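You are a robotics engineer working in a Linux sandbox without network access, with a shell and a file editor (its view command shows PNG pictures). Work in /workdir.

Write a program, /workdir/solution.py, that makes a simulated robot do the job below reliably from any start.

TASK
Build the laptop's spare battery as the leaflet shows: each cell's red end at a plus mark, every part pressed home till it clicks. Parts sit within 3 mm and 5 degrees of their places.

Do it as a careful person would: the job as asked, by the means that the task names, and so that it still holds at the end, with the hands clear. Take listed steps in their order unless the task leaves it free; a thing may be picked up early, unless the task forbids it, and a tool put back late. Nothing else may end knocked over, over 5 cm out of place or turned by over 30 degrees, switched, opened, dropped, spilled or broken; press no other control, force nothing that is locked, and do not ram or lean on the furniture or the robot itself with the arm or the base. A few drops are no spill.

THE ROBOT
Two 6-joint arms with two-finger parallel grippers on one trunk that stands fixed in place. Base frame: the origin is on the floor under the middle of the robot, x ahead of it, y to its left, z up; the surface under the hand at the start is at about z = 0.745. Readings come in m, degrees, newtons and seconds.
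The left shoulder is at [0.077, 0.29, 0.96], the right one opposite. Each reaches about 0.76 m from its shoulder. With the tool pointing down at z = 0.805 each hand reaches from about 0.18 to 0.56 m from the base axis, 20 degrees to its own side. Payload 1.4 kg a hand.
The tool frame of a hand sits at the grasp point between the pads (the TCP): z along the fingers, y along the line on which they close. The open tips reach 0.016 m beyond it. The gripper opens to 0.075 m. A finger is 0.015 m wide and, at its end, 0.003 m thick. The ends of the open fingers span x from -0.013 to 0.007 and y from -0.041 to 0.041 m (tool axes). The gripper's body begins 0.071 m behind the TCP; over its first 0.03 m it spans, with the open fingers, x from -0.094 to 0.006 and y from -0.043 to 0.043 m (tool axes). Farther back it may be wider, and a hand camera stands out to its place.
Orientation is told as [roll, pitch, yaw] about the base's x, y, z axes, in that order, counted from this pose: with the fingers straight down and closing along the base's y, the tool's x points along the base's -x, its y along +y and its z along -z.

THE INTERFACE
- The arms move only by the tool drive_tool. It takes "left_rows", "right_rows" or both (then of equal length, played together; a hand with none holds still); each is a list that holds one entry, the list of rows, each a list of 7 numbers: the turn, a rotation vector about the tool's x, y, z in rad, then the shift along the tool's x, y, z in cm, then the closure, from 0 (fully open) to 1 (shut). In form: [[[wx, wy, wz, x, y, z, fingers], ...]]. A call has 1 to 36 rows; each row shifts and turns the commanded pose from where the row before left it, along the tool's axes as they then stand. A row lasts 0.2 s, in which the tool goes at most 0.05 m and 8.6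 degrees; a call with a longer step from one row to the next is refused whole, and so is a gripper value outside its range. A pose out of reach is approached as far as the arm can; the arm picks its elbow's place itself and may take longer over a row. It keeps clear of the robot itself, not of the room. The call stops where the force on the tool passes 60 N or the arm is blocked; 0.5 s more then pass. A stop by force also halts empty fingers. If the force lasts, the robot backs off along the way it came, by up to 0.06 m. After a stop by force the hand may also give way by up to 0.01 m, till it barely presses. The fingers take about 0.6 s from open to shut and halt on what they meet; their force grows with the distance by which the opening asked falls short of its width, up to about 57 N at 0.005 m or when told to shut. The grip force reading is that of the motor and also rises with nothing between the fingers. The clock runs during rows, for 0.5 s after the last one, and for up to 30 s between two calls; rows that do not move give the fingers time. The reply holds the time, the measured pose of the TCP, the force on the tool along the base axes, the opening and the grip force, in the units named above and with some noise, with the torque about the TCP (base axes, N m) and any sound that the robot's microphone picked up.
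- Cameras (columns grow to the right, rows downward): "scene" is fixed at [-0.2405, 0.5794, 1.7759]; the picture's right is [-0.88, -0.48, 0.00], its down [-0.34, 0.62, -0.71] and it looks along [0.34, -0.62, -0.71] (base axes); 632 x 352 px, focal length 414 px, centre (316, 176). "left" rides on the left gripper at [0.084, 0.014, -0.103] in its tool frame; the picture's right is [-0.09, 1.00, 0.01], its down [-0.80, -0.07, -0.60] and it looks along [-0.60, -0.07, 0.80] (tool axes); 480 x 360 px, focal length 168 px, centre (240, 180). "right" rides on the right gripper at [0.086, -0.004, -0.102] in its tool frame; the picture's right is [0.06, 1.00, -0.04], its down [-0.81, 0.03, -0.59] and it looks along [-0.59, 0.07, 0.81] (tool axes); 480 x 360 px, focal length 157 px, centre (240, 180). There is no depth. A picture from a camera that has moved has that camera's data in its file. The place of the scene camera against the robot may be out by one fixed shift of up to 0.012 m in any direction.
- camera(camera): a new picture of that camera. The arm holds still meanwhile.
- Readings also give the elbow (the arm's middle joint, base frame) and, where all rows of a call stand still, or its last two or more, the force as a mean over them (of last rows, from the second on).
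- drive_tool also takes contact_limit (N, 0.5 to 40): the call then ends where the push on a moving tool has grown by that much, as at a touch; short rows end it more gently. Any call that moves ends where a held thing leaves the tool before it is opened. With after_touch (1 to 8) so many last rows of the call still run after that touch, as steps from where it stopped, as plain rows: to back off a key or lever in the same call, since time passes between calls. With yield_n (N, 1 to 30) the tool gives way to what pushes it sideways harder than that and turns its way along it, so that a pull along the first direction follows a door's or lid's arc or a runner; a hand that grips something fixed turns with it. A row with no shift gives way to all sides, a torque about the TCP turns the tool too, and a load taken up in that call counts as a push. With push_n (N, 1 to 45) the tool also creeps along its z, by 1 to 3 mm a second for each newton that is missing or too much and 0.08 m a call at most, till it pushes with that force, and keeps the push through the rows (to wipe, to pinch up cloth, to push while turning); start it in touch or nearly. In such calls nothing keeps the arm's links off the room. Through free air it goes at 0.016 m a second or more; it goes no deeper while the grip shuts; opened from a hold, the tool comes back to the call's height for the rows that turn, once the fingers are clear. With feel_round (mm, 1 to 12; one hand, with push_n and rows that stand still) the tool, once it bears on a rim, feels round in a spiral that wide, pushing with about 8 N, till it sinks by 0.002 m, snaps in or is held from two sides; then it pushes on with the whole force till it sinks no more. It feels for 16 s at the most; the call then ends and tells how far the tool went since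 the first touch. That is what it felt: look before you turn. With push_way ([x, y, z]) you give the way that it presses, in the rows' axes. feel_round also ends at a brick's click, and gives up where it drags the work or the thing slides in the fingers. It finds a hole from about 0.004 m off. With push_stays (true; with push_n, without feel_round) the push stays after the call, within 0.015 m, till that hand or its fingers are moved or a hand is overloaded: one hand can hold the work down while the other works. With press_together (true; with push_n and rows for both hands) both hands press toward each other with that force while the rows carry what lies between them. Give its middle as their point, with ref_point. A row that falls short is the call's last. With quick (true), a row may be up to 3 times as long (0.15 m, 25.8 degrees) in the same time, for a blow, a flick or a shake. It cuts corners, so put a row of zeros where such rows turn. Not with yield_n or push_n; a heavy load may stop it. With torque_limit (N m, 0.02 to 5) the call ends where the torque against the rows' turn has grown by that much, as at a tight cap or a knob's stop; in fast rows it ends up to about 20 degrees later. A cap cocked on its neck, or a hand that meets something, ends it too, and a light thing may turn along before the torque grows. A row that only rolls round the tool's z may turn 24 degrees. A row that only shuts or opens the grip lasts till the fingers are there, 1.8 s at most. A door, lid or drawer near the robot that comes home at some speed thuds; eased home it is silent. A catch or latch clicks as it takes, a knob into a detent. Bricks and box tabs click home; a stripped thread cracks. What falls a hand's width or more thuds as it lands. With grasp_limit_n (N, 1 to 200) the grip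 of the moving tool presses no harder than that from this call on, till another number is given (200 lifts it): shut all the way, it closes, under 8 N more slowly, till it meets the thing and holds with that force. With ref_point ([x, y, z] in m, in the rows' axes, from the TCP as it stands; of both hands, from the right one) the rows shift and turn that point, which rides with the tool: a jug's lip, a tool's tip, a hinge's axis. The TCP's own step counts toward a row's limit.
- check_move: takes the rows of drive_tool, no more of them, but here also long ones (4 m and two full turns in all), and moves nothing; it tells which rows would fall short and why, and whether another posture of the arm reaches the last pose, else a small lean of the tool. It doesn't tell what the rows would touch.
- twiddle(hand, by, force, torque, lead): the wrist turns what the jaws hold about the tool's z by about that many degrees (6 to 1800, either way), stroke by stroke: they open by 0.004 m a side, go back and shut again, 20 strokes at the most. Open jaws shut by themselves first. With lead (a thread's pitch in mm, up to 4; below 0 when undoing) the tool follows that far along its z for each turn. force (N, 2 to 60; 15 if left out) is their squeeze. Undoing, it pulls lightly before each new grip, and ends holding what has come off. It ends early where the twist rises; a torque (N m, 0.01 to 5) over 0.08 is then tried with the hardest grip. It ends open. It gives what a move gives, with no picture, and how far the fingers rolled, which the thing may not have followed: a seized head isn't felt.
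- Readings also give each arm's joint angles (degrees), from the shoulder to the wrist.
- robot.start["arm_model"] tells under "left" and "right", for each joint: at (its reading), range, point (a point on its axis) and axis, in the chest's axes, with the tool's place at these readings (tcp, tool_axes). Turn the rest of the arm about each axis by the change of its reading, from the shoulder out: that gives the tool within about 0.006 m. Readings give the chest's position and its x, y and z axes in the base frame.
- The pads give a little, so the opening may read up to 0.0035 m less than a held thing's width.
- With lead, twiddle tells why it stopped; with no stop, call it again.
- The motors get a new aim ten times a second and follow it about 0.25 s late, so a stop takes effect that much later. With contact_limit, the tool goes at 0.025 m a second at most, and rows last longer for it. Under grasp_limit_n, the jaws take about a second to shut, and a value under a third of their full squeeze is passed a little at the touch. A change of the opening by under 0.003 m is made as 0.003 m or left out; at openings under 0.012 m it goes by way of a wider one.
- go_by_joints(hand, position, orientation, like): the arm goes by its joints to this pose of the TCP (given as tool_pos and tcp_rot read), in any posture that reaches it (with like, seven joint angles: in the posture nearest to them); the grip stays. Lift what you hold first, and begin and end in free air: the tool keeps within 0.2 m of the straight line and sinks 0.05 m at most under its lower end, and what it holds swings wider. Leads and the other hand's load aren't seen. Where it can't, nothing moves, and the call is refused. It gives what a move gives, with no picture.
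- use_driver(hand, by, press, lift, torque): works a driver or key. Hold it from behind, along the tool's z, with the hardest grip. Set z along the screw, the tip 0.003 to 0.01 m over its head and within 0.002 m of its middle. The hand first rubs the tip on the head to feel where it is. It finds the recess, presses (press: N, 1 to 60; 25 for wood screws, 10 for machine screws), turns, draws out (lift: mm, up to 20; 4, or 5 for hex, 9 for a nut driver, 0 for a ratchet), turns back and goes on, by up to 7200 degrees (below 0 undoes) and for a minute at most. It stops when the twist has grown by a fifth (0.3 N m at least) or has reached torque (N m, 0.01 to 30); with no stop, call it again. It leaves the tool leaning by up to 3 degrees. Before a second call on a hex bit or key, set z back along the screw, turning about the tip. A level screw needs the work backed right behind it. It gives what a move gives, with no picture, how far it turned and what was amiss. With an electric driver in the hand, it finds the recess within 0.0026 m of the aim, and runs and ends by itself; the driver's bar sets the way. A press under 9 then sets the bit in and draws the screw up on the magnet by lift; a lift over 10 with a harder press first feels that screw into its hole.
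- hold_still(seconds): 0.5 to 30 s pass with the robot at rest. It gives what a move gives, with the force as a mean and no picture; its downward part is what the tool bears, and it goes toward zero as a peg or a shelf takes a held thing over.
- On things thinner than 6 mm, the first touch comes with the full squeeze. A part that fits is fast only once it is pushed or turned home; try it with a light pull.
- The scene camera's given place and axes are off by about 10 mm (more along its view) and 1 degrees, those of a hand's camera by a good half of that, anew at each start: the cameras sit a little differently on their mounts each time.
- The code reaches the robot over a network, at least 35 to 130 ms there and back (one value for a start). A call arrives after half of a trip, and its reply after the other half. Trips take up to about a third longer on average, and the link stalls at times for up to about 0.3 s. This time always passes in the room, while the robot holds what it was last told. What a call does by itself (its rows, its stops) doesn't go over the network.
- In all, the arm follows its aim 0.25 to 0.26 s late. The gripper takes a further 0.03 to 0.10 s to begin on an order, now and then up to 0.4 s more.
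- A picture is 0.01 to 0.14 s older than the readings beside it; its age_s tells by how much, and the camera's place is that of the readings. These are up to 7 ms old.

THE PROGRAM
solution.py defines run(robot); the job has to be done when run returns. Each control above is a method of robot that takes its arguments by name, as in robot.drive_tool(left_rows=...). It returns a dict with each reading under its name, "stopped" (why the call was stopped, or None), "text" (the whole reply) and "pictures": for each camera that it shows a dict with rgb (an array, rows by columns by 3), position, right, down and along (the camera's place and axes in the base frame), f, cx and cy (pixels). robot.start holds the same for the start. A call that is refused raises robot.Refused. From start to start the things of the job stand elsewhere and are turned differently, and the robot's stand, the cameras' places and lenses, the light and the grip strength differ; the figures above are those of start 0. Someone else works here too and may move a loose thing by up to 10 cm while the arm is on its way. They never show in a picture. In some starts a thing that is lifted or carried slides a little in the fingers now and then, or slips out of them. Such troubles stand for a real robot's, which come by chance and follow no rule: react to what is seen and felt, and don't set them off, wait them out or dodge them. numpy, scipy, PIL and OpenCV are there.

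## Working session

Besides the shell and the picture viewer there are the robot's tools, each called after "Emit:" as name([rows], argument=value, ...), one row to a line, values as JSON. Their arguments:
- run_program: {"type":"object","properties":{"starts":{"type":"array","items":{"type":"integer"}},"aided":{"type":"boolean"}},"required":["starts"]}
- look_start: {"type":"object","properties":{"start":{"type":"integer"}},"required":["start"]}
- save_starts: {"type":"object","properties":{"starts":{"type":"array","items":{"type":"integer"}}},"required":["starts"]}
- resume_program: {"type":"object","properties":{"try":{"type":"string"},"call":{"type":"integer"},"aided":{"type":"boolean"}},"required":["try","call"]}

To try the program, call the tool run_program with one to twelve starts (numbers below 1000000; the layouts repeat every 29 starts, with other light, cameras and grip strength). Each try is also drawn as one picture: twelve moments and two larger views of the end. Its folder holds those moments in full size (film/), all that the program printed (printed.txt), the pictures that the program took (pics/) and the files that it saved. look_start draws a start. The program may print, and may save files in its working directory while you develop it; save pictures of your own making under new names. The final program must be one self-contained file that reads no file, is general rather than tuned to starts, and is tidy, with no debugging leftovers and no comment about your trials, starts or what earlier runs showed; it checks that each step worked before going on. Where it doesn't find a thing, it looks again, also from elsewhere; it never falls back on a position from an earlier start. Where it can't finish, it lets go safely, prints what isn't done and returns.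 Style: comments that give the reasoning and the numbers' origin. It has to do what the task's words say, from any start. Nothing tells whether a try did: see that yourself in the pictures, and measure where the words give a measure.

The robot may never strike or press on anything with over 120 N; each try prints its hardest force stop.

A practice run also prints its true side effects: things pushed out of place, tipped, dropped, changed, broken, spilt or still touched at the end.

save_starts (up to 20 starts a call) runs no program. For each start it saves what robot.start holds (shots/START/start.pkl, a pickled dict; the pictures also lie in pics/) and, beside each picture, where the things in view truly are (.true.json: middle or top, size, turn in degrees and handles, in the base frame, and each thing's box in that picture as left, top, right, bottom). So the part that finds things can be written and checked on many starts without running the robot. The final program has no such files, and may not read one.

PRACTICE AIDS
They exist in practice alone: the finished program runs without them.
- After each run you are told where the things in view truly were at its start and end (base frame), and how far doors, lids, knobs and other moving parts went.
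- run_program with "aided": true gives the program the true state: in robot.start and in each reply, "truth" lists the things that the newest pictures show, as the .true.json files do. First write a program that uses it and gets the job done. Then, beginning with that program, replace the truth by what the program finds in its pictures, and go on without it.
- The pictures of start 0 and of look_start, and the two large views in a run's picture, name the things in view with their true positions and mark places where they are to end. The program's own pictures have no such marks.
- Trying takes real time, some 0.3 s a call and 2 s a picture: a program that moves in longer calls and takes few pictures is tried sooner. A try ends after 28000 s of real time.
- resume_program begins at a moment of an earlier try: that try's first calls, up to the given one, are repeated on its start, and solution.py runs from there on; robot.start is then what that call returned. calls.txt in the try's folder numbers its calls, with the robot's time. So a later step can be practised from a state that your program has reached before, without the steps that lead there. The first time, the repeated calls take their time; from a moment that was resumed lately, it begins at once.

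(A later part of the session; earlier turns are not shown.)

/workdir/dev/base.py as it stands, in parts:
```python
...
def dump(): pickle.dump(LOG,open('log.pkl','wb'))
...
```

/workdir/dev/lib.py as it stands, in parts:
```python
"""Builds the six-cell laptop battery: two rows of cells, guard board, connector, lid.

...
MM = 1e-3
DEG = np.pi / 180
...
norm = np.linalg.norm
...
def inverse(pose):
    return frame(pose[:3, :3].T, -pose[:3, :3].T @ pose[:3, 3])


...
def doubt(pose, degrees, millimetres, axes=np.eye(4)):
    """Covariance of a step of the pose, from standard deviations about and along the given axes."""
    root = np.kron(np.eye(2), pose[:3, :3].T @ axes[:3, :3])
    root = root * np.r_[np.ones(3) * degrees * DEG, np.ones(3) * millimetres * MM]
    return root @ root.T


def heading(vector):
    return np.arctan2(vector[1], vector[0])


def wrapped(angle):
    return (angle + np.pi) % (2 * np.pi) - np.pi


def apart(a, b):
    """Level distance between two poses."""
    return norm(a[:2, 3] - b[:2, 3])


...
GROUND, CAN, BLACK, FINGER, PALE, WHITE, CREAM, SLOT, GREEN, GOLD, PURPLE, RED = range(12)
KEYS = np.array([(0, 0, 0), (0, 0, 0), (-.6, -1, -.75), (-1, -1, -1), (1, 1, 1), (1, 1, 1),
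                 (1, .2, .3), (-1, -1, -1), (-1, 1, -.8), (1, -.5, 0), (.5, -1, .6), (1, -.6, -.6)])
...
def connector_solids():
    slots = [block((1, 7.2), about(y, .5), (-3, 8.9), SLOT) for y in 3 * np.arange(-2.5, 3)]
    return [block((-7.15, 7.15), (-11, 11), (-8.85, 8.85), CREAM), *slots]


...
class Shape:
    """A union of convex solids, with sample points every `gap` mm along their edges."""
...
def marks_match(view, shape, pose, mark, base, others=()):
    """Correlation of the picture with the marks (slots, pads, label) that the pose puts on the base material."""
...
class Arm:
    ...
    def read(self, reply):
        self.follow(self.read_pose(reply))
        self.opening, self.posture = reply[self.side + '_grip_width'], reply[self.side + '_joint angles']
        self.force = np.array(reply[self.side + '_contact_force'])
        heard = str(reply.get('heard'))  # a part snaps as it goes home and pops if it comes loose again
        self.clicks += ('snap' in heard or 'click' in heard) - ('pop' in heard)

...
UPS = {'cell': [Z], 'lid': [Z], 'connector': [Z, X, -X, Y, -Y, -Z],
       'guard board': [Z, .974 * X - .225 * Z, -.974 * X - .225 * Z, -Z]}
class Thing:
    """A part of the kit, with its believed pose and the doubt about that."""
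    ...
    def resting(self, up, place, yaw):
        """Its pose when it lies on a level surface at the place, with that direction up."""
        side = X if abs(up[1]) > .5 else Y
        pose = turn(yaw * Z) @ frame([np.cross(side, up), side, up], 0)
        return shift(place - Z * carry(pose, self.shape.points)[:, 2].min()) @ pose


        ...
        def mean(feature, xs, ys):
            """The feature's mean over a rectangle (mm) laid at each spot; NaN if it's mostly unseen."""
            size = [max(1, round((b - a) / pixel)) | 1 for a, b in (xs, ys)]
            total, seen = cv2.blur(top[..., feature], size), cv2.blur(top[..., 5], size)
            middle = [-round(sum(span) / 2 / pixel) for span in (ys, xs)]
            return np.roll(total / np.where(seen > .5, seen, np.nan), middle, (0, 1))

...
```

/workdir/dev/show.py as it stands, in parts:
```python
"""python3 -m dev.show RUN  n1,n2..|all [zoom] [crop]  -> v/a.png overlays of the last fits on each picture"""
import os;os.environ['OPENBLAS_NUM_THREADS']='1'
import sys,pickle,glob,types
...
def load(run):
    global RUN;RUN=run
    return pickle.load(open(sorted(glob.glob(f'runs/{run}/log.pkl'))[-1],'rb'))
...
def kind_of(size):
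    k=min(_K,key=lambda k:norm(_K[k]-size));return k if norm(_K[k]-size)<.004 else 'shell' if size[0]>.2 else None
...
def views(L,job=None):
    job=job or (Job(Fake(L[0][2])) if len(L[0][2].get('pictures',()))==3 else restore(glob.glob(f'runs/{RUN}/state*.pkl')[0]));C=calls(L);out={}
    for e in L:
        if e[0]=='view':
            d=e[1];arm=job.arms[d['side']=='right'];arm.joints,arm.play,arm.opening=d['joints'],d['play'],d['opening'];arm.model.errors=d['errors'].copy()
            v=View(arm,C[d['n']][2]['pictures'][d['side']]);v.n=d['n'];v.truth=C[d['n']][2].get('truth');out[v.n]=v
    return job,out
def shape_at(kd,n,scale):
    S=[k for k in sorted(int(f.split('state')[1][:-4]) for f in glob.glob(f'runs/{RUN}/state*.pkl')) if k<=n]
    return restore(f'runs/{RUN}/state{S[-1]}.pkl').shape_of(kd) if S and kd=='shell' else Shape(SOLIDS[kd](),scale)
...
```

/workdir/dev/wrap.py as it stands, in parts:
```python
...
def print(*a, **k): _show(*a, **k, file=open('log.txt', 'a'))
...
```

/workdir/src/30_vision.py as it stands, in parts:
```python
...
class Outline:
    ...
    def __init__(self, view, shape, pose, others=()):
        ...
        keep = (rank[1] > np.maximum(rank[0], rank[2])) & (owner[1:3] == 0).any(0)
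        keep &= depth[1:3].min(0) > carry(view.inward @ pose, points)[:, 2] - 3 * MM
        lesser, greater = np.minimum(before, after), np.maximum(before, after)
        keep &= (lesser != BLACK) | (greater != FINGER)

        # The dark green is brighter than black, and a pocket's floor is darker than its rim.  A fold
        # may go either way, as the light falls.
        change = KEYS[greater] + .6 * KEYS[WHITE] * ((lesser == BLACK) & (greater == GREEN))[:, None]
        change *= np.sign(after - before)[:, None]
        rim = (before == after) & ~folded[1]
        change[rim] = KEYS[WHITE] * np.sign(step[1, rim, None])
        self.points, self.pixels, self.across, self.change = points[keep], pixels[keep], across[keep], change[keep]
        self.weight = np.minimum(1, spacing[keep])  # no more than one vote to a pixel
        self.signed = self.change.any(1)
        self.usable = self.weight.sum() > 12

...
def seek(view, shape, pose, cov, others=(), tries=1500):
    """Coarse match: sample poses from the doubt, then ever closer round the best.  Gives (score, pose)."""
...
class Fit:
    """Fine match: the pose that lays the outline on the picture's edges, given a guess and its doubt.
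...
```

```bash
cd /workdir && sed -n '/===== conn/,$p' runs/041_start32/log.txt | cut -c1-150 | sed -n '/watch 677/,/watch 728/p' | tail -24;  sed -n '/watch 851/,$p' runs/041_start32/log.txt | cut -c1-130 | grep "push\|dip\|low"; python3 -m dev.c 041_start32 693 712 | cut -c1-140; python3 -m dev.show 041_start32 686-730 3 140,60,340,260
```

```text
 watch 677 connector 1.0 0.77 [-0.2  0.  -0.2  0.   0.  -0.5]
  z 9.62
 grip 20.7 21.48 [-0.2  0.1  0.2  0.9  0.9  2. ]
 held 685 0.7 0.7 0.7 0 [-0.2 -0.3 -0.1 -0.5 -0.5  0.2]
 held 688 0.95 0.97 0.98 0 [-0.1 -0.3 -0.1  0.1 -0.1  0. ]
 watch 688 shell 0.85 0.52 [ 0.   0.  -0.1  1.6  1.3 -0.3]
 held 691 1.0 1.0 1.0 0 [-0.1 -0.1 -0.1  0.1  0.   0.1]
 watch 691 shell 0.92 0.78 [ 0.   0.1  0.   0.1 -0.2  0. ]
  over [-1. -1.  0.] [10.   2.2  0.2  3.2  1.  14.3] TRUE [ 5.6  1.2 17.6] yaw 0 tilt 10 sh 766 1
  dip 6.63 [2.6 3.1 6.3] [-0.9 -1.4  0.9] TRUE [5.5 3.2 9.6] yaw 0 tilt 10 sh 766 1
  drawn [-1.4 -0.4  6.7] [ 1.6 -0.4  0.6] TRUE [2.6 1.  9.6] yaw 0 tilt 11 sh 766 1
  low [-2.2 -1.1  5.9] [ 1.3 -3.   1. ] TRUE [2.6 1.  9.6] yaw 0 tilt 11 sh 766 1
  level [-0.4  3.1  0.1 -7.3 -3.1  6.3] [-1.6 -2.   4.2] TRUE [-2.3 -0.2 10.6] yaw 0 tilt 3 sh 766 1
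  push 12 [ 0.6 -5.2 12.2] TRUE [-2.3 -0.2 11.6] yaw -1 tilt 3 sh 765 1
  push 22 [-0.9 -5.9 21. ] TRUE [-2.3 -0.2 10.6] yaw -1 tilt 3 sh 765 1
  push 32 [ 0.6 -5.6 30.4] TRUE [-2.3 -0.2 10.6] yaw 0 tilt 3 sh 765 1
  push 42 [ 0.8 -5.9 42.2] TRUE [-2.3 -0.2 10.6] yaw 0 tilt 3 sh 765 1
  push 12 [-1.4 -5.6 12.2] TRUE [-5.3 -0.4 11.6] yaw 0 tilt 3 sh 765 1
  push 22 [-1.4 -6.8 22.1] TRUE [-5.3 -0.4 11.6] yaw 0 tilt 3 sh 765 1
  push 32 [-1.  -4.5 29.7] TRUE [-5.3 -0.4 10.6] yaw 0 tilt 2 sh 765 1
  push 42 [-1.9 -5.7 41.2] TRUE [-5.3 -0.4 10.6] yaw 0 tilt 2 sh 765 1
  push 52 [-2.4 -6.  50.3] TRUE [-5.3 -0.4 10.6] yaw 0 tilt 2 sh 765 1
PRESS 3.32 right 0.81 10
 watch 728 shell 0.79 0.89 [ 0.   0.   0.3 -0.2 -0.1  0.6]
  dip 6.63 [2.7 0.6 7.1] [ 0.4 -0.5 -0.6] TRUE [ 1.7 -0.  10.6] yaw 0 tilt 10 sh 766 1
  low [-1.1  2.4  6.1] [-3.2 -4.3  4.6] TRUE [-0.4  1.9  9.6] yaw 0 tilt 11 sh 766 1
  push 12 [-1.3 -5.6 13.5] TRUE [-0.4  0.9  9.6] yaw 0 tilt 1 sh 765 1
  push 22 [ 0.2 -5.2 21. ] TRUE [-0.4  0.9  7.6] yaw 0 tilt 1 sh 765 1
  push 32 [ 0.8 -4.9 29.8] TRUE [-0.4  0.9  6.6] yaw 0 tilt 1 sh 765 1
  push 42 [-1.5 -5.5 41.3] TRUE [-0.4  0.9  4.6] yaw 0 tilt 1 sh 765 1
  push 12 [ 0.2 -5.7 12.7] TRUE [-0.4  0.9  4.6] yaw 0 tilt 1 sh 765 1
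  push 22 [-1.  -5.2 21.8] TRUE [-0.4  0.9  4.6] yaw 0 tilt 1 sh 765 1
  push 32 [-0.8 -3.7 30. ] TRUE [-0.4  0.9  4.6] yaw 1 tilt 1 sh 765 1
  push 42 [-1.6 -4.2 39.6] TRUE [-0.4  0.9  4.6] yaw 1 tilt 1 sh 765 1
693 r  1 [-0.1 -0.6  0.1] 946.1 [507.6 -72.  798.1] [-11.0, -14.1, 88.5] 0.0207 [-3.2, -2.3, 0.8] ([0.51, -0.072, 0.786], -93.0, 10)
694 r  1 [0.5 0.1 1.7] 946.9 [508.6 -72.8 795.3] [-11.1, -14.6, 88.4] 0.0207 [0.8, 0.8, -0.4] ([0.511, -0.072, 0.783], -93.0, 10)
695 r  1 [0.2 0.6 1.9] 947.6 [508.  -72.9 792.8] [-10.8, -14.3, 88.7] 0.0207 [-1.4, 0.0, -0.3] ([0.51, -0.072, 0.781], -93.0, 10)
696 r  1 [0.1 0.5 2.5] 948.4 [507.5 -73.4 790.3] [-10.5, -14.2, 88.6] 0.0207 [-0.7, -0.8, 0.0] ([0.51, -0.073, 0.778], -93.0, 10)
697 r  1 [-0.4 -0.2  1.2] 949.1 [509.1 -70.6 790.1] [-11.1, -14.6, 88.6] 0.0207 [-0.9, -1.4, 0.9] ([0.512, -0.072, 0.778], -93.0, 10)
698 r  2 [-3.7  4.9  0. ] 950.0 [508.3 -69.7 790.5] [-11.4, -14.7, 88.7] 0.0207 [0.4, 0.6, 1.5] ([0.512, -0.072, 0.778], -93.0, 11)
699 r  2 [-3.4  4.5  0. ] 951.0 [507.1 -67.8 790.2] [-12.0, -14.4, 88.6] 0.0207 [1.5, -0.8, 1.7] ([0.511, -0.07, 0.778], -93.0, 11)
700 r  2 [-2.4  3.7 -0.1] 952.0 [505.8 -66.3 790.7] [-12.1, -14.4, 88.8] 0.0207 [6.2, 1.5, 0.4] ([0.51, -0.069, 0.778], -93.0, 11)
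701 r  1 [-1.5  2.9 -0.1] 952.7 [505.4 -66.2 790.1] [-11.6, -14.0, 88.7] 0.0207 [0.0, -1.4, -0.1] ([0.51, -0.069, 0.778], -93.0, 11)
702 r  1 [-1.5  2.6 -0.1] 953.5 [505.4 -65.8 790.5] [-11.9, -13.8, 88.7] 0.0207 [1.6, -0.4, 0.6] ([0.51, -0.069, 0.778], -93.0, 11)
703 r  2 [-0.5  3.1  2.8] 954.4 [504.9 -65.7 790.3] [-12.2, -14.0, 88.7] 0.0207 [2.6, -0.6, 0.8] ([0.51, -0.069, 0.778], -93.0, 11)
704 r  1 [-0.4  2.7  2.8] 955.1 [504.8 -65.5 790. ] [-12.0, -14.1, 88.7] 0.0207 [2.6, -2.3, 1.9] ([0.51, -0.069, 0.778], -93.0, 11)
705 r  1 [-0.1  2.5  2.8] 955.9 [504.9 -65.4 789.7] [-11.9, -14.1, 88.7] 0.0207 [1.3, -3.0, 1.0] ([0.51, -0.069, 0.778], -93.0, 11)
706 r  6 [-0.  -2.9 -0.4] 957.6 [505.  -62.5 790.3] [-0.4, -15.4, 86.1] 0.0207 [0.1, -2.4, 0.9] ([0.509, -0.065, 0.779], -93.0, 4)
707 r  1 [-0.2  0.1  0. ] 958.4 [505.2 -62.2 790.2] [-0.1, -15.0, 86.0] 0.0207 [-1.2, -2.6, 2.4] ([0.509, -0.064, 0.779], -93.0, 3)
708 r  7 [ -3.6 -10.4   7.2] 960.4 [506.  -61.6 789.9] [-0.2, -15.1, 86.0] 0.0207 [-1.6, -2.0, 4.2] ([0.509, -0.064, 0.779], -93.0, 3)
709 r  7 [-7.  11.2 25.8] 962.3 [505.3 -59.9 788.5] [0.0, -15.2, 86.0] 0.0207 [0.6, -5.2, 12.2] ([0.509, -0.064, 0.779], -94.0, 3)
710 r  7 [24.9 20.1 33.5] 964.3 [504.8 -59.7 786.1] [0.1, -14.8, 86.0] 0.0207 [-0.9, -5.9, 21.0] ([0.509, -0.064, 0.778], -94.0, 3)
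711 r  7 [24.9 18.5 34. ] 966.2 [501.  -61.1 777.6] [0.8, -13.9, 86.0] 0.0207 [0.6, -5.6, 30.4] ([0.509, -0.064, 0.778], -93.0, 3)
712 r  7 [24.3 16.5 38. ] 968.2 [500.4 -61.  775. ] [1.1, -13.6, 86.0] 0.0207 [0.8, -5.9, 42.2] ([0.509, -0.064, 0.778], -93.0, 3)
```

View /workdir/v/a.png

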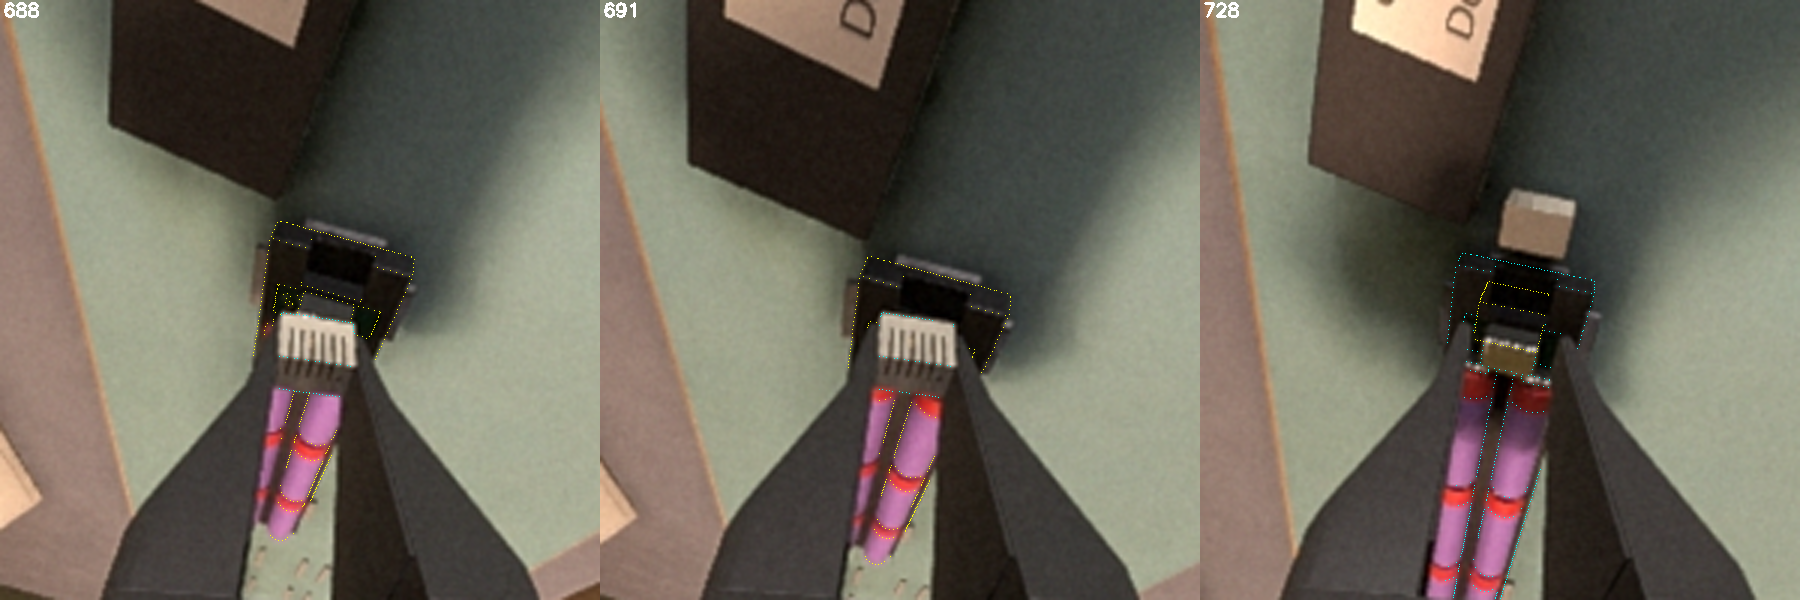

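```bash
cd /workdir && sed -n '/===== conn/,$p' runs/041_start15/log.txt | cut -c1-130 | grep -v " held\|  z \|push [1234]2\|watch.*shell 0.[789]" | head -70; echo; cat runs/03[6-9]*/log.txt runs/04*/log.txt | grep " watch" | sed 's/guard board/guard/' | awk '$3!="shell" && $3!="lid" && $4>=.55 && $5>=.25 && $4+$5<1.25 {printf "%s %s/%s; ", $3,$4,$5}'
```

```text
===== connector call 604 t 0
PLAN connector 1.28 6.95 right [ 0. -1.  0.] -11.63 0 False
 watch 608 connector 0.84 0.51 [-0.1  0.4  0.2  0.   0.  -0.7]
 watch 611 connector 0.85 0.55 [-0.2  0.4 -0.2 -0.5 -0.2 -1.5]
 grip 21.2 22.07 [ 0.  -0.2  0.   0.2  0.4 -0.3]
  over [-1. -1.  0.] [ 9.8  3.2  0.4  2.2  1.  15. ] TRUE [ 2.3  0.4 17.5] yaw 253 tilt 87 sh 767 0
  dip 6.57 [3.1 1.1 4.8] [-1.9 -1.5 -0.9] TRUE [3.3 0.5 6.5] yaw 247 tilt 86 sh 767 1
  drawn [-0.3 -2.6  2.6] [ 0.8 -1.   1.2] TRUE [0.5 0.2 4.5] yaw 245 tilt 86 sh 767 0
  low [-1.  -3.2  1.2] [-0.7 -3.7  1.4] TRUE [1.5 0.3 3.5] yaw 247 tilt 86 sh 767 0
  level [-0.1  2.5 -0.2 -4.2 -5.4 -2.6] [ 0.5 -1.3  5.6] TRUE [1.5 0.3 0.5] yaw 167 tilt 86 sh 767 1
  push 52 [ 2.  -3.4 50.5] TRUE [ 1.5  0.3 -0.5] yaw 166 tilt 86 sh 766 3
PRESS 3.52 right 0.31 10
 watch 661 connector 0.62 0.06 [ 4.8  0.8  5.1  3.2 -1.  -1. ]
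 watch 661 connector 0.87 -0.05 [ 7.6 -2.   7.1  6.8 -1.9  4.2]
TROUBLE 661 the connector is not where it was
 identify 665 connector [9.3 9.2 8.8 8.8] [0. 0. 1.] [518.2 -60.1 759.6]
 identify 667 connector [16.7 16.  15.5 15.3] [-1.  0.  0.] [515.3 -61.4 766.2]
 identify 669 connector [25.4 24.6 23.6 22.5] [1. 0. 0.] [514.  -64.2 765.6]
 identify 671 connector [32.  31.5 29.7 29.5] [1. 0. 0.] [513.3 -62.9 765.3]
 identify 673 connector [39.8 38.3 38.1 37.3] [1. 0. 0.] [513.3 -64.2 766.2]
 identify 676 connector [4.3 3.8 2.7 2.3] [1. 0. 0.] [569.2 125.9 756.7]
 identify 680 connector [9.8 9.3 8.9 8.8] [1. 0. 0.] [522.  -61.4 756.9]
 identify 682 connector [15.9 15.9 14.9 14.9] [ 0.  0. -1.] [518.5 -59.9 758. ]
 identify 684 connector [23.9 22.6 22.2 22.1] [0. 1. 0.] [517.7 -64.5 766.3]
 identify 686 connector [30.5 29.6 29.1 28.9] [0. 1. 0.] [515.8 -62.1 765.8]
 identify 688 connector [39.3 38.3 37.6 36.9] [ 0.  0. -1.] [515.3 -61.8 760.2]
 identify 690 connector [8.  7.7 5.9 5.9] [0. 1. 0.] [284.2 240.5 759.4]
 identify 692 connector [15.4 12.  10.2 10.2] [0. 1. 0.] [301.  224.4 745.4]
 identify 695 connector [17.1 16.9 13.9 13.2] [0. 1. 0.] [302.1 224.5 746. ]
 identify 699 connector [10.3  9.9  8.8  8.4] [1. 0. 0.] [519.1 -60.5 758. ]
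 identify 701 connector [16.3 16.  15.3 14.5] [1. 0. 0.] [515.6 -61.  765.5]
 identify 703 connector [23.  23.  22.5 21.8] [0. 1. 0.] [516.7 -63.6 766.4]
 identify 705 connector [29.5 29.2 29.  28.2] [0. 1. 0.] [515.5 -62.4 765.3]
 identify 707 connector [37.6 36.9 36.  36. ] [ 0.  0. -1.] [519.  -63.9 761.2]
 identify 709 connector [8.9 8.2 7.6 7.6] [0. 0. 1.] [ 583.3 -364.6  760.3]
 identify 711 connector [16.6 15.5 15.  14.3] [0. 0. 1.] [ 583.7 -364.6  759.9]
 identify 713 connector [24.8 24.3 24.3 24.1] [-1.  0.  0.] [ 589.4 -364.6  746.1]
 identify 715 connector [31.3 31.2 29.8 29.1] [0. 0. 1.] [ 582.7 -364.   757.6]
 identify 717 connector [40.3 39.1 38.3 38.1] [-1.  0.  0.] [ 586.6 -362.7  744.9]
 identify 721 connector [9.9 9.2 9.  8.8] [1. 0. 0.] [519.8 -61.1 758. ]
 identify 723 connector [16.  15.7 15.7 15.5] [0. 0. 1.] [519.  -58.4 763.1]
 identify 725 connector [23.5 23.2 23.  22.8] [ 0. -1.  0.] [517.6 -63.9 764.5]
 identify 727 connector [31.1 30.9 30.5 29.3] [0. 0. 1.] [517.8 -58.3 763.7]
 identify 729 connector [40.5 39.6 39.1 38.8] [-1.  0.  0.] [515.5 -62.6 765.6]
 identify 731 connector [8.4 7.1 6.7 6.6] [ 0.  0. -1.] [503.7 -17.3 768.6]
 identify 733 connector [15.4 13.3 13.  12. ] [0. 0. 1.] [505.8 -21.8 765. ]
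 identify 735 connector [18.3 17.8 15.4 14.2] [-1.  0.  0.] [503.3 -21.2 766.5]
 identify 737 connector [25.4 23.2 22.5 21. ] [-1.  0.  0.] [505.1 -22.4 766.7]
 identify 739 connector [30.8 29.5 28.5 27.7] [-1.  0.  0.] [506.1 -21.9 766.8]
 identify 743 connector [10.7  9.9  9.6  9.1] [1. 0. 0.] [519.2 -60.4 758.7]
 identify 745 connector [16.5 16.4 16.3 16.2] [0. 0. 1.] [518.8 -60.5 763.5]
 identify 747 connector [24.9 24.5 23.6 23.4] [ 0. -1.  0.] [517.7 -64.6 765. ]
 identify 749 connector [31.4 30.3 29.6 29.3] [ 0. -1.  0.] [516.2 -62.1 764.5]
 identify 751 connector [39.8 39.5 37.2 37.1] [ 0. -1.  0.] [515.1 -64.  766.1]
 identify 753 connector [6.  5.6 5.4 5.3] [0. 0. 1.] [ 412.9 -324.6  758. ]
 identify 757 connector [9.7 9.4 9.  8.6] [1. 0. 0.] [518.9 -60.8 758.2]
 identify 759 connector [16.6 16.1 15.7 15.4] [0. 1. 0.] [516.1 -63.  765.6]
 identify 761 connector [28.2 24.3 24.2 23.2] [0. 0. 1.] [514.9 -57.7 760.9]
PRESS 4.96 right 0.22 10
 watch 763 connector 0.56 -0.1 [ 0.1 -0.8 -0.7 -0.2  0.2  0. ]
 watch 763 connector 0.58 -0.07 [ 0.1 -0.6 -1.3 -0.9 -0.2  1. ]
TROUBLE 763 the connector is not where it was
 identify 767 connector [10.2 10.1  9.3  8.9] [0. 0. 1.] [515.4 -56.9 759. ]
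 identify 769 connector [16.2 15.8 15.8 15.4] [ 0. -1.  0.] [518.6 -62.2 762.6]
 identify 771 connector [25.5 23.4 23.3 23.3] [0. 0. 1.] [515.1 -56.8 760.8]
 identify 773 connector [31.3 31.1 30.8 30.4] [0. 1. 0.] [515.8 -62.5 765.5]
 identify 775 connector [39.6 39.  38.2 38.1] [ 0.  0. -1.] [518.7 -63.  762.2]
 identify 777 connector [5.4 4.8 4.8 4.7] [1. 0. 0.] [ 454.3 -348.9  757.2]
 identify 781 connector [10.5  9.7  9.3  8.7] [1. 0. 0.] [519.  -61.  758.5]
 identify 783 connector [16.3 15.7 15.5 15.2] [-1.  0.  0.] [521.3 -59.5 755.9]

connector 0.65/0.33; connector 0.57/0.66; connector 0.73/0.32; guard 0.72/0.46; cell 0.64/0.28; guard 0.69/0.49; guard 0.81/0.43; guard 0.78/0.35; connector 0.67/0.25; connector 0.73/0.29; 
```

```bash
cd /workdir && grep -n "identify" runs/041_start15/log.txt | head -16 | cut -c1-130; python3 -m dev.t 041_start15 604 625 connector | awk 'NR%4==1'; python3 -m dev.show 041_start15 66-77,606-626 2 120,40,360,240
```

```text
128: identify 68 guard board [17.1  8.4  8.4  8.1] [0. 0. 1.] [ 335.7 -246.6  759.9]
129: identify 71 guard board [26.3 18.3 18.3 16.5] [0. 0. 1.] [ 336.  -246.3  760.9]
130: identify 75 connector [9.7 9.3 9.3 8.4] [0. 0. 1.] [ 496.7 -203.3  761.4]
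131: identify 77 connector [22.4 18.3 17.7 17.4] [0. 0. 1.] [ 493.2 -205.6  760.9]
296: identify 513 guard board [16.6  8.4  8.4  8.2] [0. 0. 1.] [ 335.8 -246.8  760. ]
297: identify 516 guard board [26.5 18.3 18.3 17.8] [0. 0. 1.] [ 336.4 -246.2  760.7]
359: identify 665 connector [9.3 9.2 8.8 8.8] [0. 0. 1.] [518.2 -60.1 759.6]
360: identify 667 connector [16.7 16.  15.5 15.3] [-1.  0.  0.] [515.3 -61.4 766.2]
361: identify 669 connector [25.4 24.6 23.6 22.5] [1. 0. 0.] [514.  -64.2 765.6]
362: identify 671 connector [32.  31.5 29.7 29.5] [1. 0. 0.] [513.3 -62.9 765.3]
363: identify 673 connector [39.8 38.3 38.1 37.3] [1. 0. 0.] [513.3 -64.2 766.2]
364: identify 676 connector [4.3 3.8 2.7 2.3] [1. 0. 0.] [569.2 125.9 756.7]
365: identify 680 connector [9.8 9.3 8.9 8.8] [1. 0. 0.] [522.  -61.4 756.9]
366: identify 682 connector [15.9 15.9 14.9 14.9] [ 0.  0. -1.] [518.5 -59.9 758. ]
367: identify 684 connector [23.9 22.6 22.2 22.1] [0. 1. 0.] [517.7 -64.5 766.3]
368: identify 686 connector [30.5 29.6 29.1 28.9] [0. 1. 0.] [515.8 -62.1 765.8]
604 None 
608 None  ('conn', [497, -196, 762], 82, 90)
612 ('r', [497, -202, 792], 36.4, 0.2)  ('conn', [497, -196, 762], 82, 90)
616 ('r', [494, -202, 818], 21.2, -0.5)  ('conn', [494, -197, 800], 5, 90)
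620 ('r', [518, -65, 826], 21.2, 0.3)  ('conn', [522, -62, 808], 177, 91)
624 None  ('conn', [521, -64, 788], 165, 89)
```

View /workdir/v/a.png

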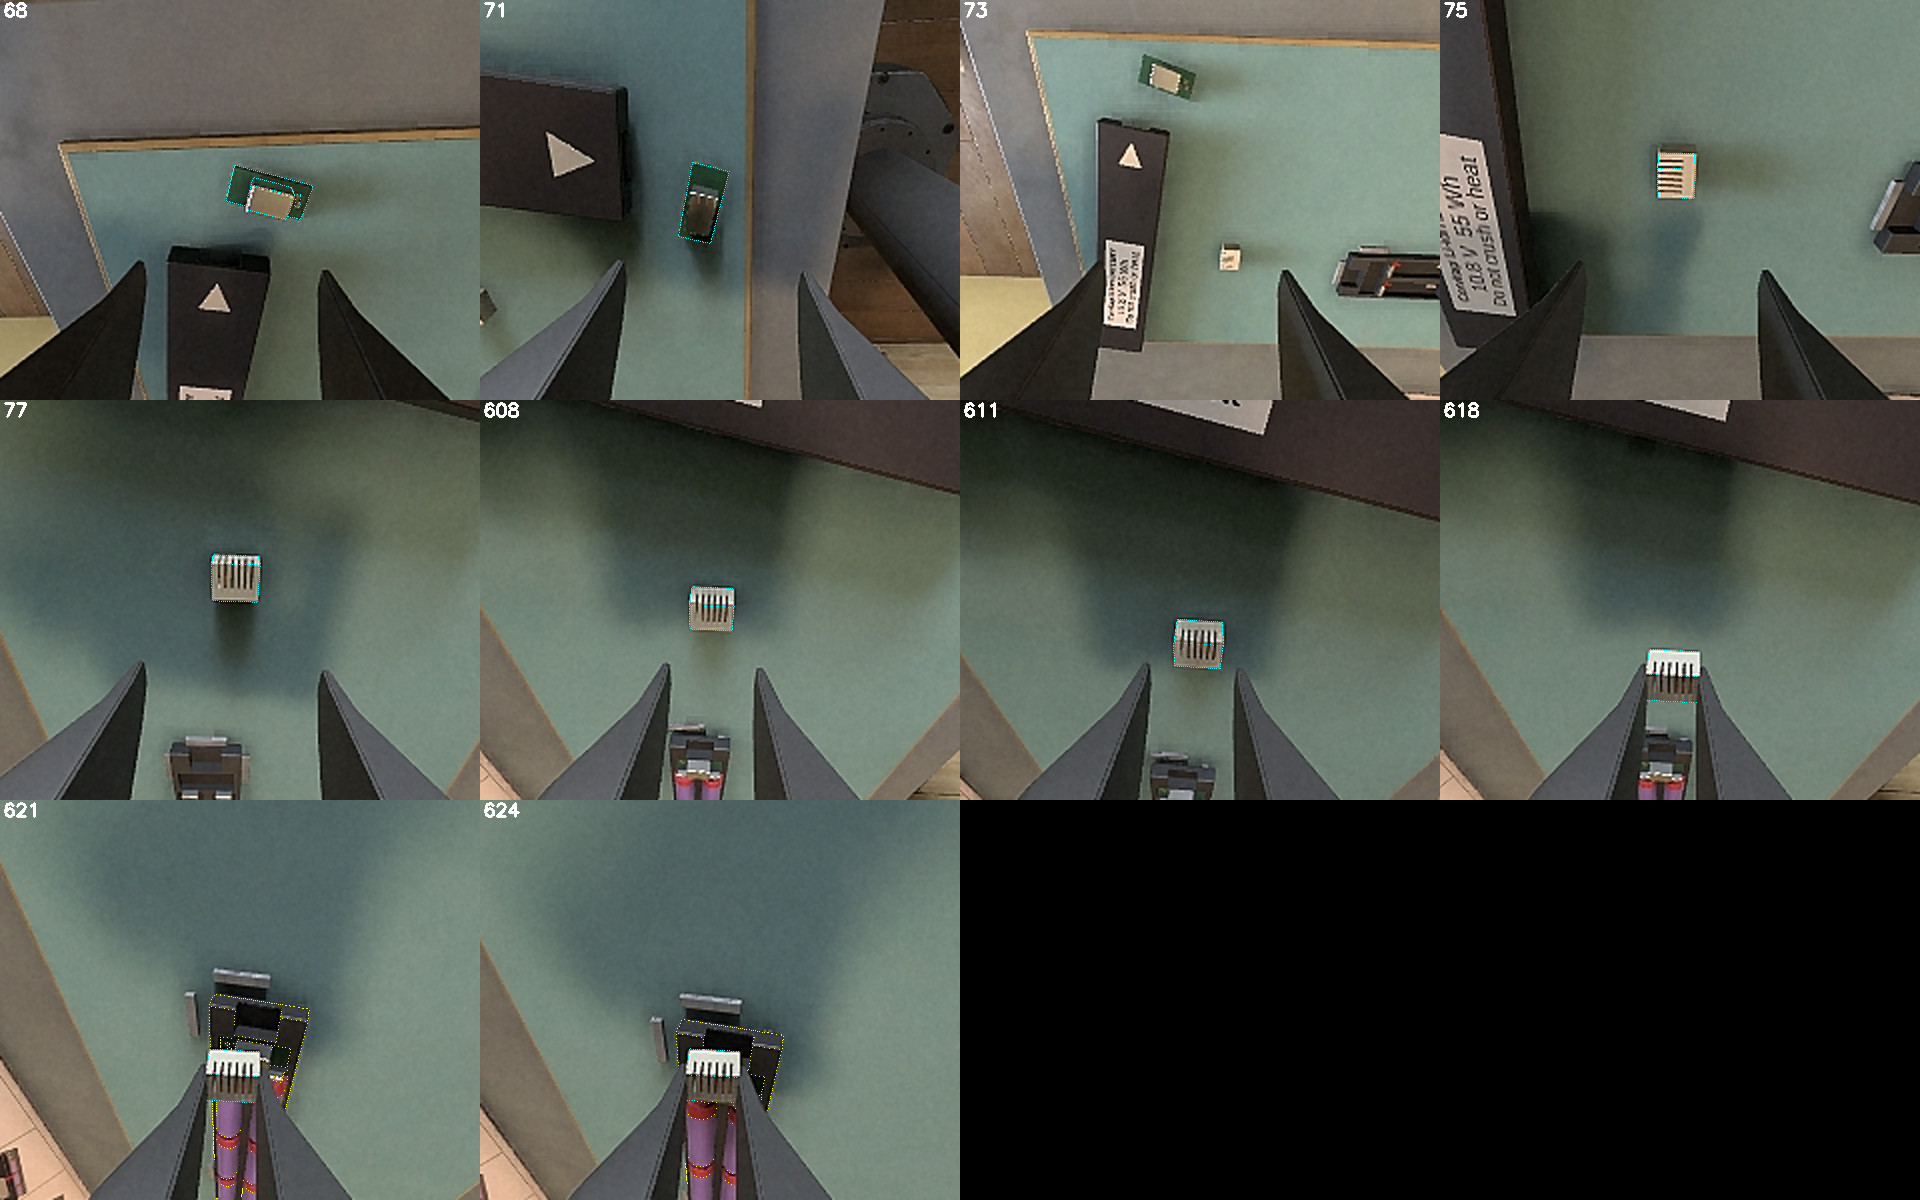

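```bash
cd /workdir && cat > dev/idt.py <<'E'
from dev.show import *
run=sys.argv[1];L=load(run);job,V=views(L)
for n in map(int,sys.argv[2].split(',')):
    v=V[n];F=[e[1] for e in L if e[0]=='fit' and e[1]['n']==n and kind_of(e[1]['size'])=='connector']
    sh=Shape(connector_solids(),F[0]['scale']);R=[]
    for d in F:
        p=v.camera@inverse(d['camera'])@d['pose'];R.append((d['share']+marks_match(v,sh,p,SLOT,CREAM),d['share'],p,d['guess']))
    print(n,len(F),'guess',F[0]['guess'][:3,3]/MM,[t['centre'] for t in v.truth if 'connector' in t['name']])
    R.sort(key=lambda r:-r[0])
    for r in R[:3]+[r for r in R if r[2][2,0]>.9][:6]: print('  %.2f %.2f'%r[:2],r[2][2,:3],round(heading(r[2][:3,1])/DEG),r[2][:3,3]/MM)
E
python3 -m dev.idt 041_start15 75,77; RAW=1 python3 -m dev.show 041_start15 75,77 10 215,105,265,150
```

```text
75 144 guess [ 497.61 -202.47  758.39] [[0.497, -0.196, 0.762]]
  0.99 0.58 [ 1.   -0.03 -0.  ] 173 [ 496.19 -204.55  757.38]
  0.99 0.58 [ 1.   -0.03 -0.  ] 169 [ 497.34 -204.67  754.84]
  0.97 0.68 [-0.01  0.01  1.  ] -7 [ 496.68 -203.27  761.4 ]
  0.99 0.58 [ 1.   -0.03 -0.  ] 173 [ 496.19 -204.55  757.38]
  0.99 0.58 [ 1.   -0.03 -0.  ] 169 [ 497.34 -204.67  754.84]
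  0.84 0.75 [ 1.   -0.    0.02] 86 [ 497.02 -202.64  752.85]
  0.81 0.74 [ 1.   -0.01 -0.01] 83 [ 496.28 -202.65  754.53]
  0.80 0.73 [ 1.   -0.    0.03] 85 [ 497.36 -202.92  751.84]
  0.77 0.71 [ 1.   -0.01 -0.01] 83 [ 496.23 -202.63  754.58]
77 24 guess [ 496.68 -203.27  761.4 ] [[0.497, -0.196, 0.762]]
  1.27 0.77 [-0.    0.01  1.  ] -7 [ 493.17 -205.61  760.94]
  1.12 0.61 [0.02 0.01 1.  ] -7 [ 493.2  -205.57  761.86]
  1.00 1.00 [-1.   -0.02 -0.02] 173 [ 493.38 -203.57  757.85]
  0.72 0.67 [ 1.   -0.02  0.02] 84 [ 495.5  -204.07  752.11]
  0.71 0.66 [ 1.   -0.02  0.02] 84 [ 495.5  -204.07  752.12]
  0.62 0.63 [ 1.    0.02 -0.03] -97 [ 495.44 -204.21  752.53]
  0.62 0.63 [ 1.    0.02 -0.03] -97 [ 495.44 -204.21  752.53]
```

View /workdir/v/a.png

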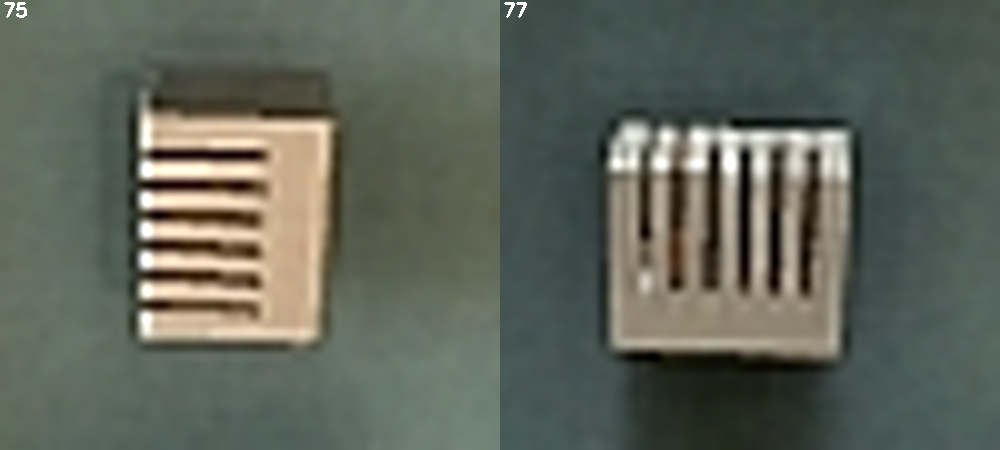

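```bash
cd /workdir && cat > dev/idb0.py <<'E'
"""collect connector identification cases -> dev/idcases.pkl"""
from dev.show import *
import re
cases=[]
for run in sorted(os.listdir('runs')):
    if run<'030' or not os.path.exists(f'runs/{run}/log.pkl'): continue
    lines=[l.split() for l in open(f'runs/{run}/log.txt') if l.startswith(' identify') and 'connector' in l]
    if not lines: continue
    try: L=load(run);job,V=views(L)
    except Exception as e: print(run,'skip');continue
    F={}
    for e in L:
        if e[0]=='fit' and kind_of(e[1]['size'])=='connector': F.setdefault(e[1]['n'],[]).append(e[1])
    seqs=[]
    for l in lines:
        n=int(l[1])
        if len(F[n])>100: seqs.append([])
        if seqs: seqs[-1].append(n)
    k=0
    for s in seqs:
        if len(s)<2: continue
        T=[t for n in s for t in V[n].truth or [] if 'connector' in t['name']]
        d=F[s[0]][0];g=d['guess']
        if not T or norm(g[:2,3]-T[0]['centre'][:2])>.03: continue
        k+=1
        if k>4: break
        sh=Shape(connector_solids(),d['scale'])
        spot=g[:3,3]-Z*sh.high[2]
        others=[(shape_at(kind_of(sz),s[0],d['scale']),p) for sz,p in d['others'] if apart(p,g)<.2]
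        vs=[copy.copy(V[n]) for n in s[:3]]
        for v in vs: v.arm=None;v.rgb=v.rgb.astype('u1')
        cases.append(dict(run=run,ns=s,views=vs,spot=spot,scale=d['scale'],others=others,truth=T[0]))
pickle.dump(cases,open('dev/idcases.pkl','wb'));print(len(cases),np.unique([round(c['truth']['tilt'],-1) for c in cases],return_counts=True))
E
time python3 -m dev.idb0
```

```text
86 (array([  0,  80,  90, 180]), array([35,  3, 47,  1]))
real	1m32.879s
user	1m29.962s
sys	0m2.681s
```

```bash
cd /workdir && cat > dev/idb.py <<'E'
import os;os.environ['OPENBLAS_NUM_THREADS']='1'
import sys,pickle
import dev.lib as lib
from dev.lib import *
cv2.setNumThreads(1)
var=sys.argv[1]
src=open('src/30_vision.py').read()
if var=='unsigned':
    src=src.replace("        change *= np.sign(after - before)[:, None]\n","        change *= np.sign(after - before)[:, None]\n        change[(lesser==GROUND)&(greater==CREAM)]=0\n")
if var=='hue':
    lib.KEYS[CREAM]=np.array([1,-.6,-.1])/1.17
V0=lib.View;exec(src,lib.__dict__);lib.View=V0
def match(v,sh,pose,cov,others):
    fits=[lib.Fit(v,sh,pose,cov,others,f) for f in (pose,lib.seek(v,sh,pose,cov,others)[1])]
    f=max(fits,key=lambda f:f.share);f.marks=lib.marks_match(v,sh,f.pose,SLOT,CREAM,others);return f
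out=[]
for c in pickle.load(open('dev/idcases.pkl','rb')):
    sh=Shape(connector_solids(),c['scale']);s=Thing('connector',sh,np.eye(4));R=[]
    for v in c['views']: v.rgb=v.rgb.astype('f4')
    for up,a in itertools.product(UPS['connector'],range(0,360,30)):
        p=s.resting(up,c['spot'],a*DEG);cov=doubt(p,(2,2,10),(6,6,5))
        f1=match(c['views'][0],sh,p,cov,c['others']);f2=match(c['views'][1],sh,f1.pose,f1.cov+doubt(p,.5,1.5),c['others'])
        R.append((f1.share,f1.marks,f2.share,f2.marks,f2.pose))
    out.append(R)
pickle.dump(out,open(f'dev/id_{var}.pkl','wb'))
E
cat > dev/idr.py <<'E'
import sys,pickle
from dev.lib import *
C=pickle.load(open('dev/idcases.pkl','rb'))
for var in sys.argv[1:]:
    rows=[]
    for c,R in zip(C,pickle.load(open(f'dev/id_{var}.pkl','rb'))):
        t=c['truth']
        def right(p):
            if t['tilt']<20: return p[2,2]>.9 and abs(wrapped(heading(p[:3,0])-t['yaw']*DEG))<.4
            return p[2,2]<-.9 if t['tilt']>160 else p[2,0]>.9
        g=max((r for r in R if right(r[4])),key=lambda r:sum(r[:4]),default=(0,0,0,0));b=max((r for r in R if not right(r[4])),key=lambda r:sum(r[:4]))
        rows.append((sum(g[:4])-sum(b[:4]),c['run'],c['ns'][0],t['tilt'],np.round(g[:4],2),np.round(b[:4],2),b[4][2,:3].round()))
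    rows.sort(key=lambda r:r[0]);print(var,'margins',np.percentile([r[0] for r in rows],[5,10,25,50]).round(2),'mean right',np.mean([r[4] for r in rows],0).round(2))
    for r in rows[:8]: print('  %.2f'%r[0],*r[1:])
E
(python3 -m dev.idb base & python3 -m dev.idb unsigned; wait; python3 -m dev.idr base unsigned)
```

```text
Still running in the background as job /tmp/bash_jobs.1000/f2bfe132b0ea (pid 10356).
```

```bash
cd /workdir && grep -B3 "TROUBLE 508" runs/041_start15/log.txt | cut -c1-120; grep -B3 "TROUBLE 471\|TROUBLE 531" runs/041_start44/log.txt | cut -c1-120; grep -B3 "TROUBLE 537\|TROUBLE 365" runs/041_start32/log.txt | cut -c1-120; grep -B4 "TROUBLE" runs/041_start35/log.txt runs/041_start36/log.txt -h| cut -c1-120
```

```text
PLAN guard board 1.02 19.0 right [-1.  0.  0.] -0.08 0 True
 watch 508 guard board 0.92 0.0 [ 0.  -0.2 -0.3  0.5 -0.2  0.3]
 watch 508 guard board 0.92 0.0 [ 0.  -0.7 -0.3  0.4 -0.5  0.8]
TROUBLE 508 the guard board is not where it was
 watch 468 guard board 0.88 0.78 [ 0.1  0.   0.  -1.8  0.1  0.6]
 watch 471 guard board 0.04 0.09 [0. 0. 0. 0. 0. 0.]
 watch 471 guard board 0.15 -0.16 [ -1.2  -0.1   1.4   5.8 -11.6   0.1]
TROUBLE 471 the guard board is not where it was
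--
 watch 531 shell 0.92 0.83 [ 0.   0.   0.1 -6.7  7.1  0.7]
===== connector call 531 t 0
PLAN connector inf inf left [0. 1. 0.] -170.8 0 False
TROUBLE 531 no hand can take the connector where it lies
PLAN cell 0.8 5.04 left [ 0. -1.  0.] -0.01 0 False
 watch 365 cell 0.0 -0.57 [0. 0. 0. 0. 0. 0.]
 watch 365 cell 0.0 -0.57 [0. 0. 0. 0. 0. 0.]
TROUBLE 365 the cell is not where it was
--
PLAN guard board 1.1 17.35 right [-1.  0.  0.] -2.09 0 True
 watch 537 guard board 0.94 0.0 [ 0.1  0.1 -1.3  0.9 -0.1 -0.4]
 watch 537 guard board 0.95 0.01 [ 0.9  1.3 -1.2  0.9  0.4 -1.7]
TROUBLE 537 the guard board is not where it was
===== cell call 212 t 0
PLAN cell 1.97 5.53 left [0. 1. 0.] -10.0 0 False
 watch 215 cell 0.51 0.0 [ 0.  -0.4 -1.2  0.5  1.  -2.7]
 watch 215 cell 0.57 0.0 [ 0.1 -1.3 -1.5  1.   1.  -5.3]
TROUBLE 215 the cell is not where it was
--
PRESS 2.92 right 0.44 0
 watch 273 shell 0.75 0.56 [0.2 0.3 0.1 2.7 0.9 0.3]
 watch 273 cell 0.99 0.92 [-0.2  4.5  0.3  1.2  0.4  4. ]
  lies cell [-0.2  4.5  0.3  1.2  0.4 10. ] TRUE [0.4 1.  7.4] yaw 0 tilt 9 sh 770 0
TROUBLE 273 the cell lies askew
--
 identify 658 connector [11.1  9.8  9.6  8.3] [1. 0. 0.] [ 226.7 -501.   755.4]
 identify 662 connector [4.5 4.1 3.8 3.8] [1. 0. 0.] [ 227.4 -476.1  763.6]
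 identify 664 connector [2.8 2.6 2.5 2.4] [0. 0. 1.] [ 379.3 -429.1  768.8]
 identify 668 connector [5.4 4.2 3.9 3.7] [0. 0. 1.] [ 405.6 -336.6  767.5]
TROUBLE 668 there is no place to look from
--
 identify 645 connector [7.1 6.5 6.2 6. ] [1. 0. 0.] [ 236.  -584.1  769.2]
 identify 647 connector [13.1 11.8 10.2 10. ] [0. 1. 0.] [ 224.3 -577.4  776.8]
 identify 650 connector [18.7 16.1 16.1 15.9] [1.  0.  0.1] [ 215.6 -577.4  750. ]
 identify 652 connector [21.7 20.9 20.3 19.6] [1.  0.  0.1] [ 212.6 -575.3  747. ]
TROUBLE 654 there is no place to look from
```

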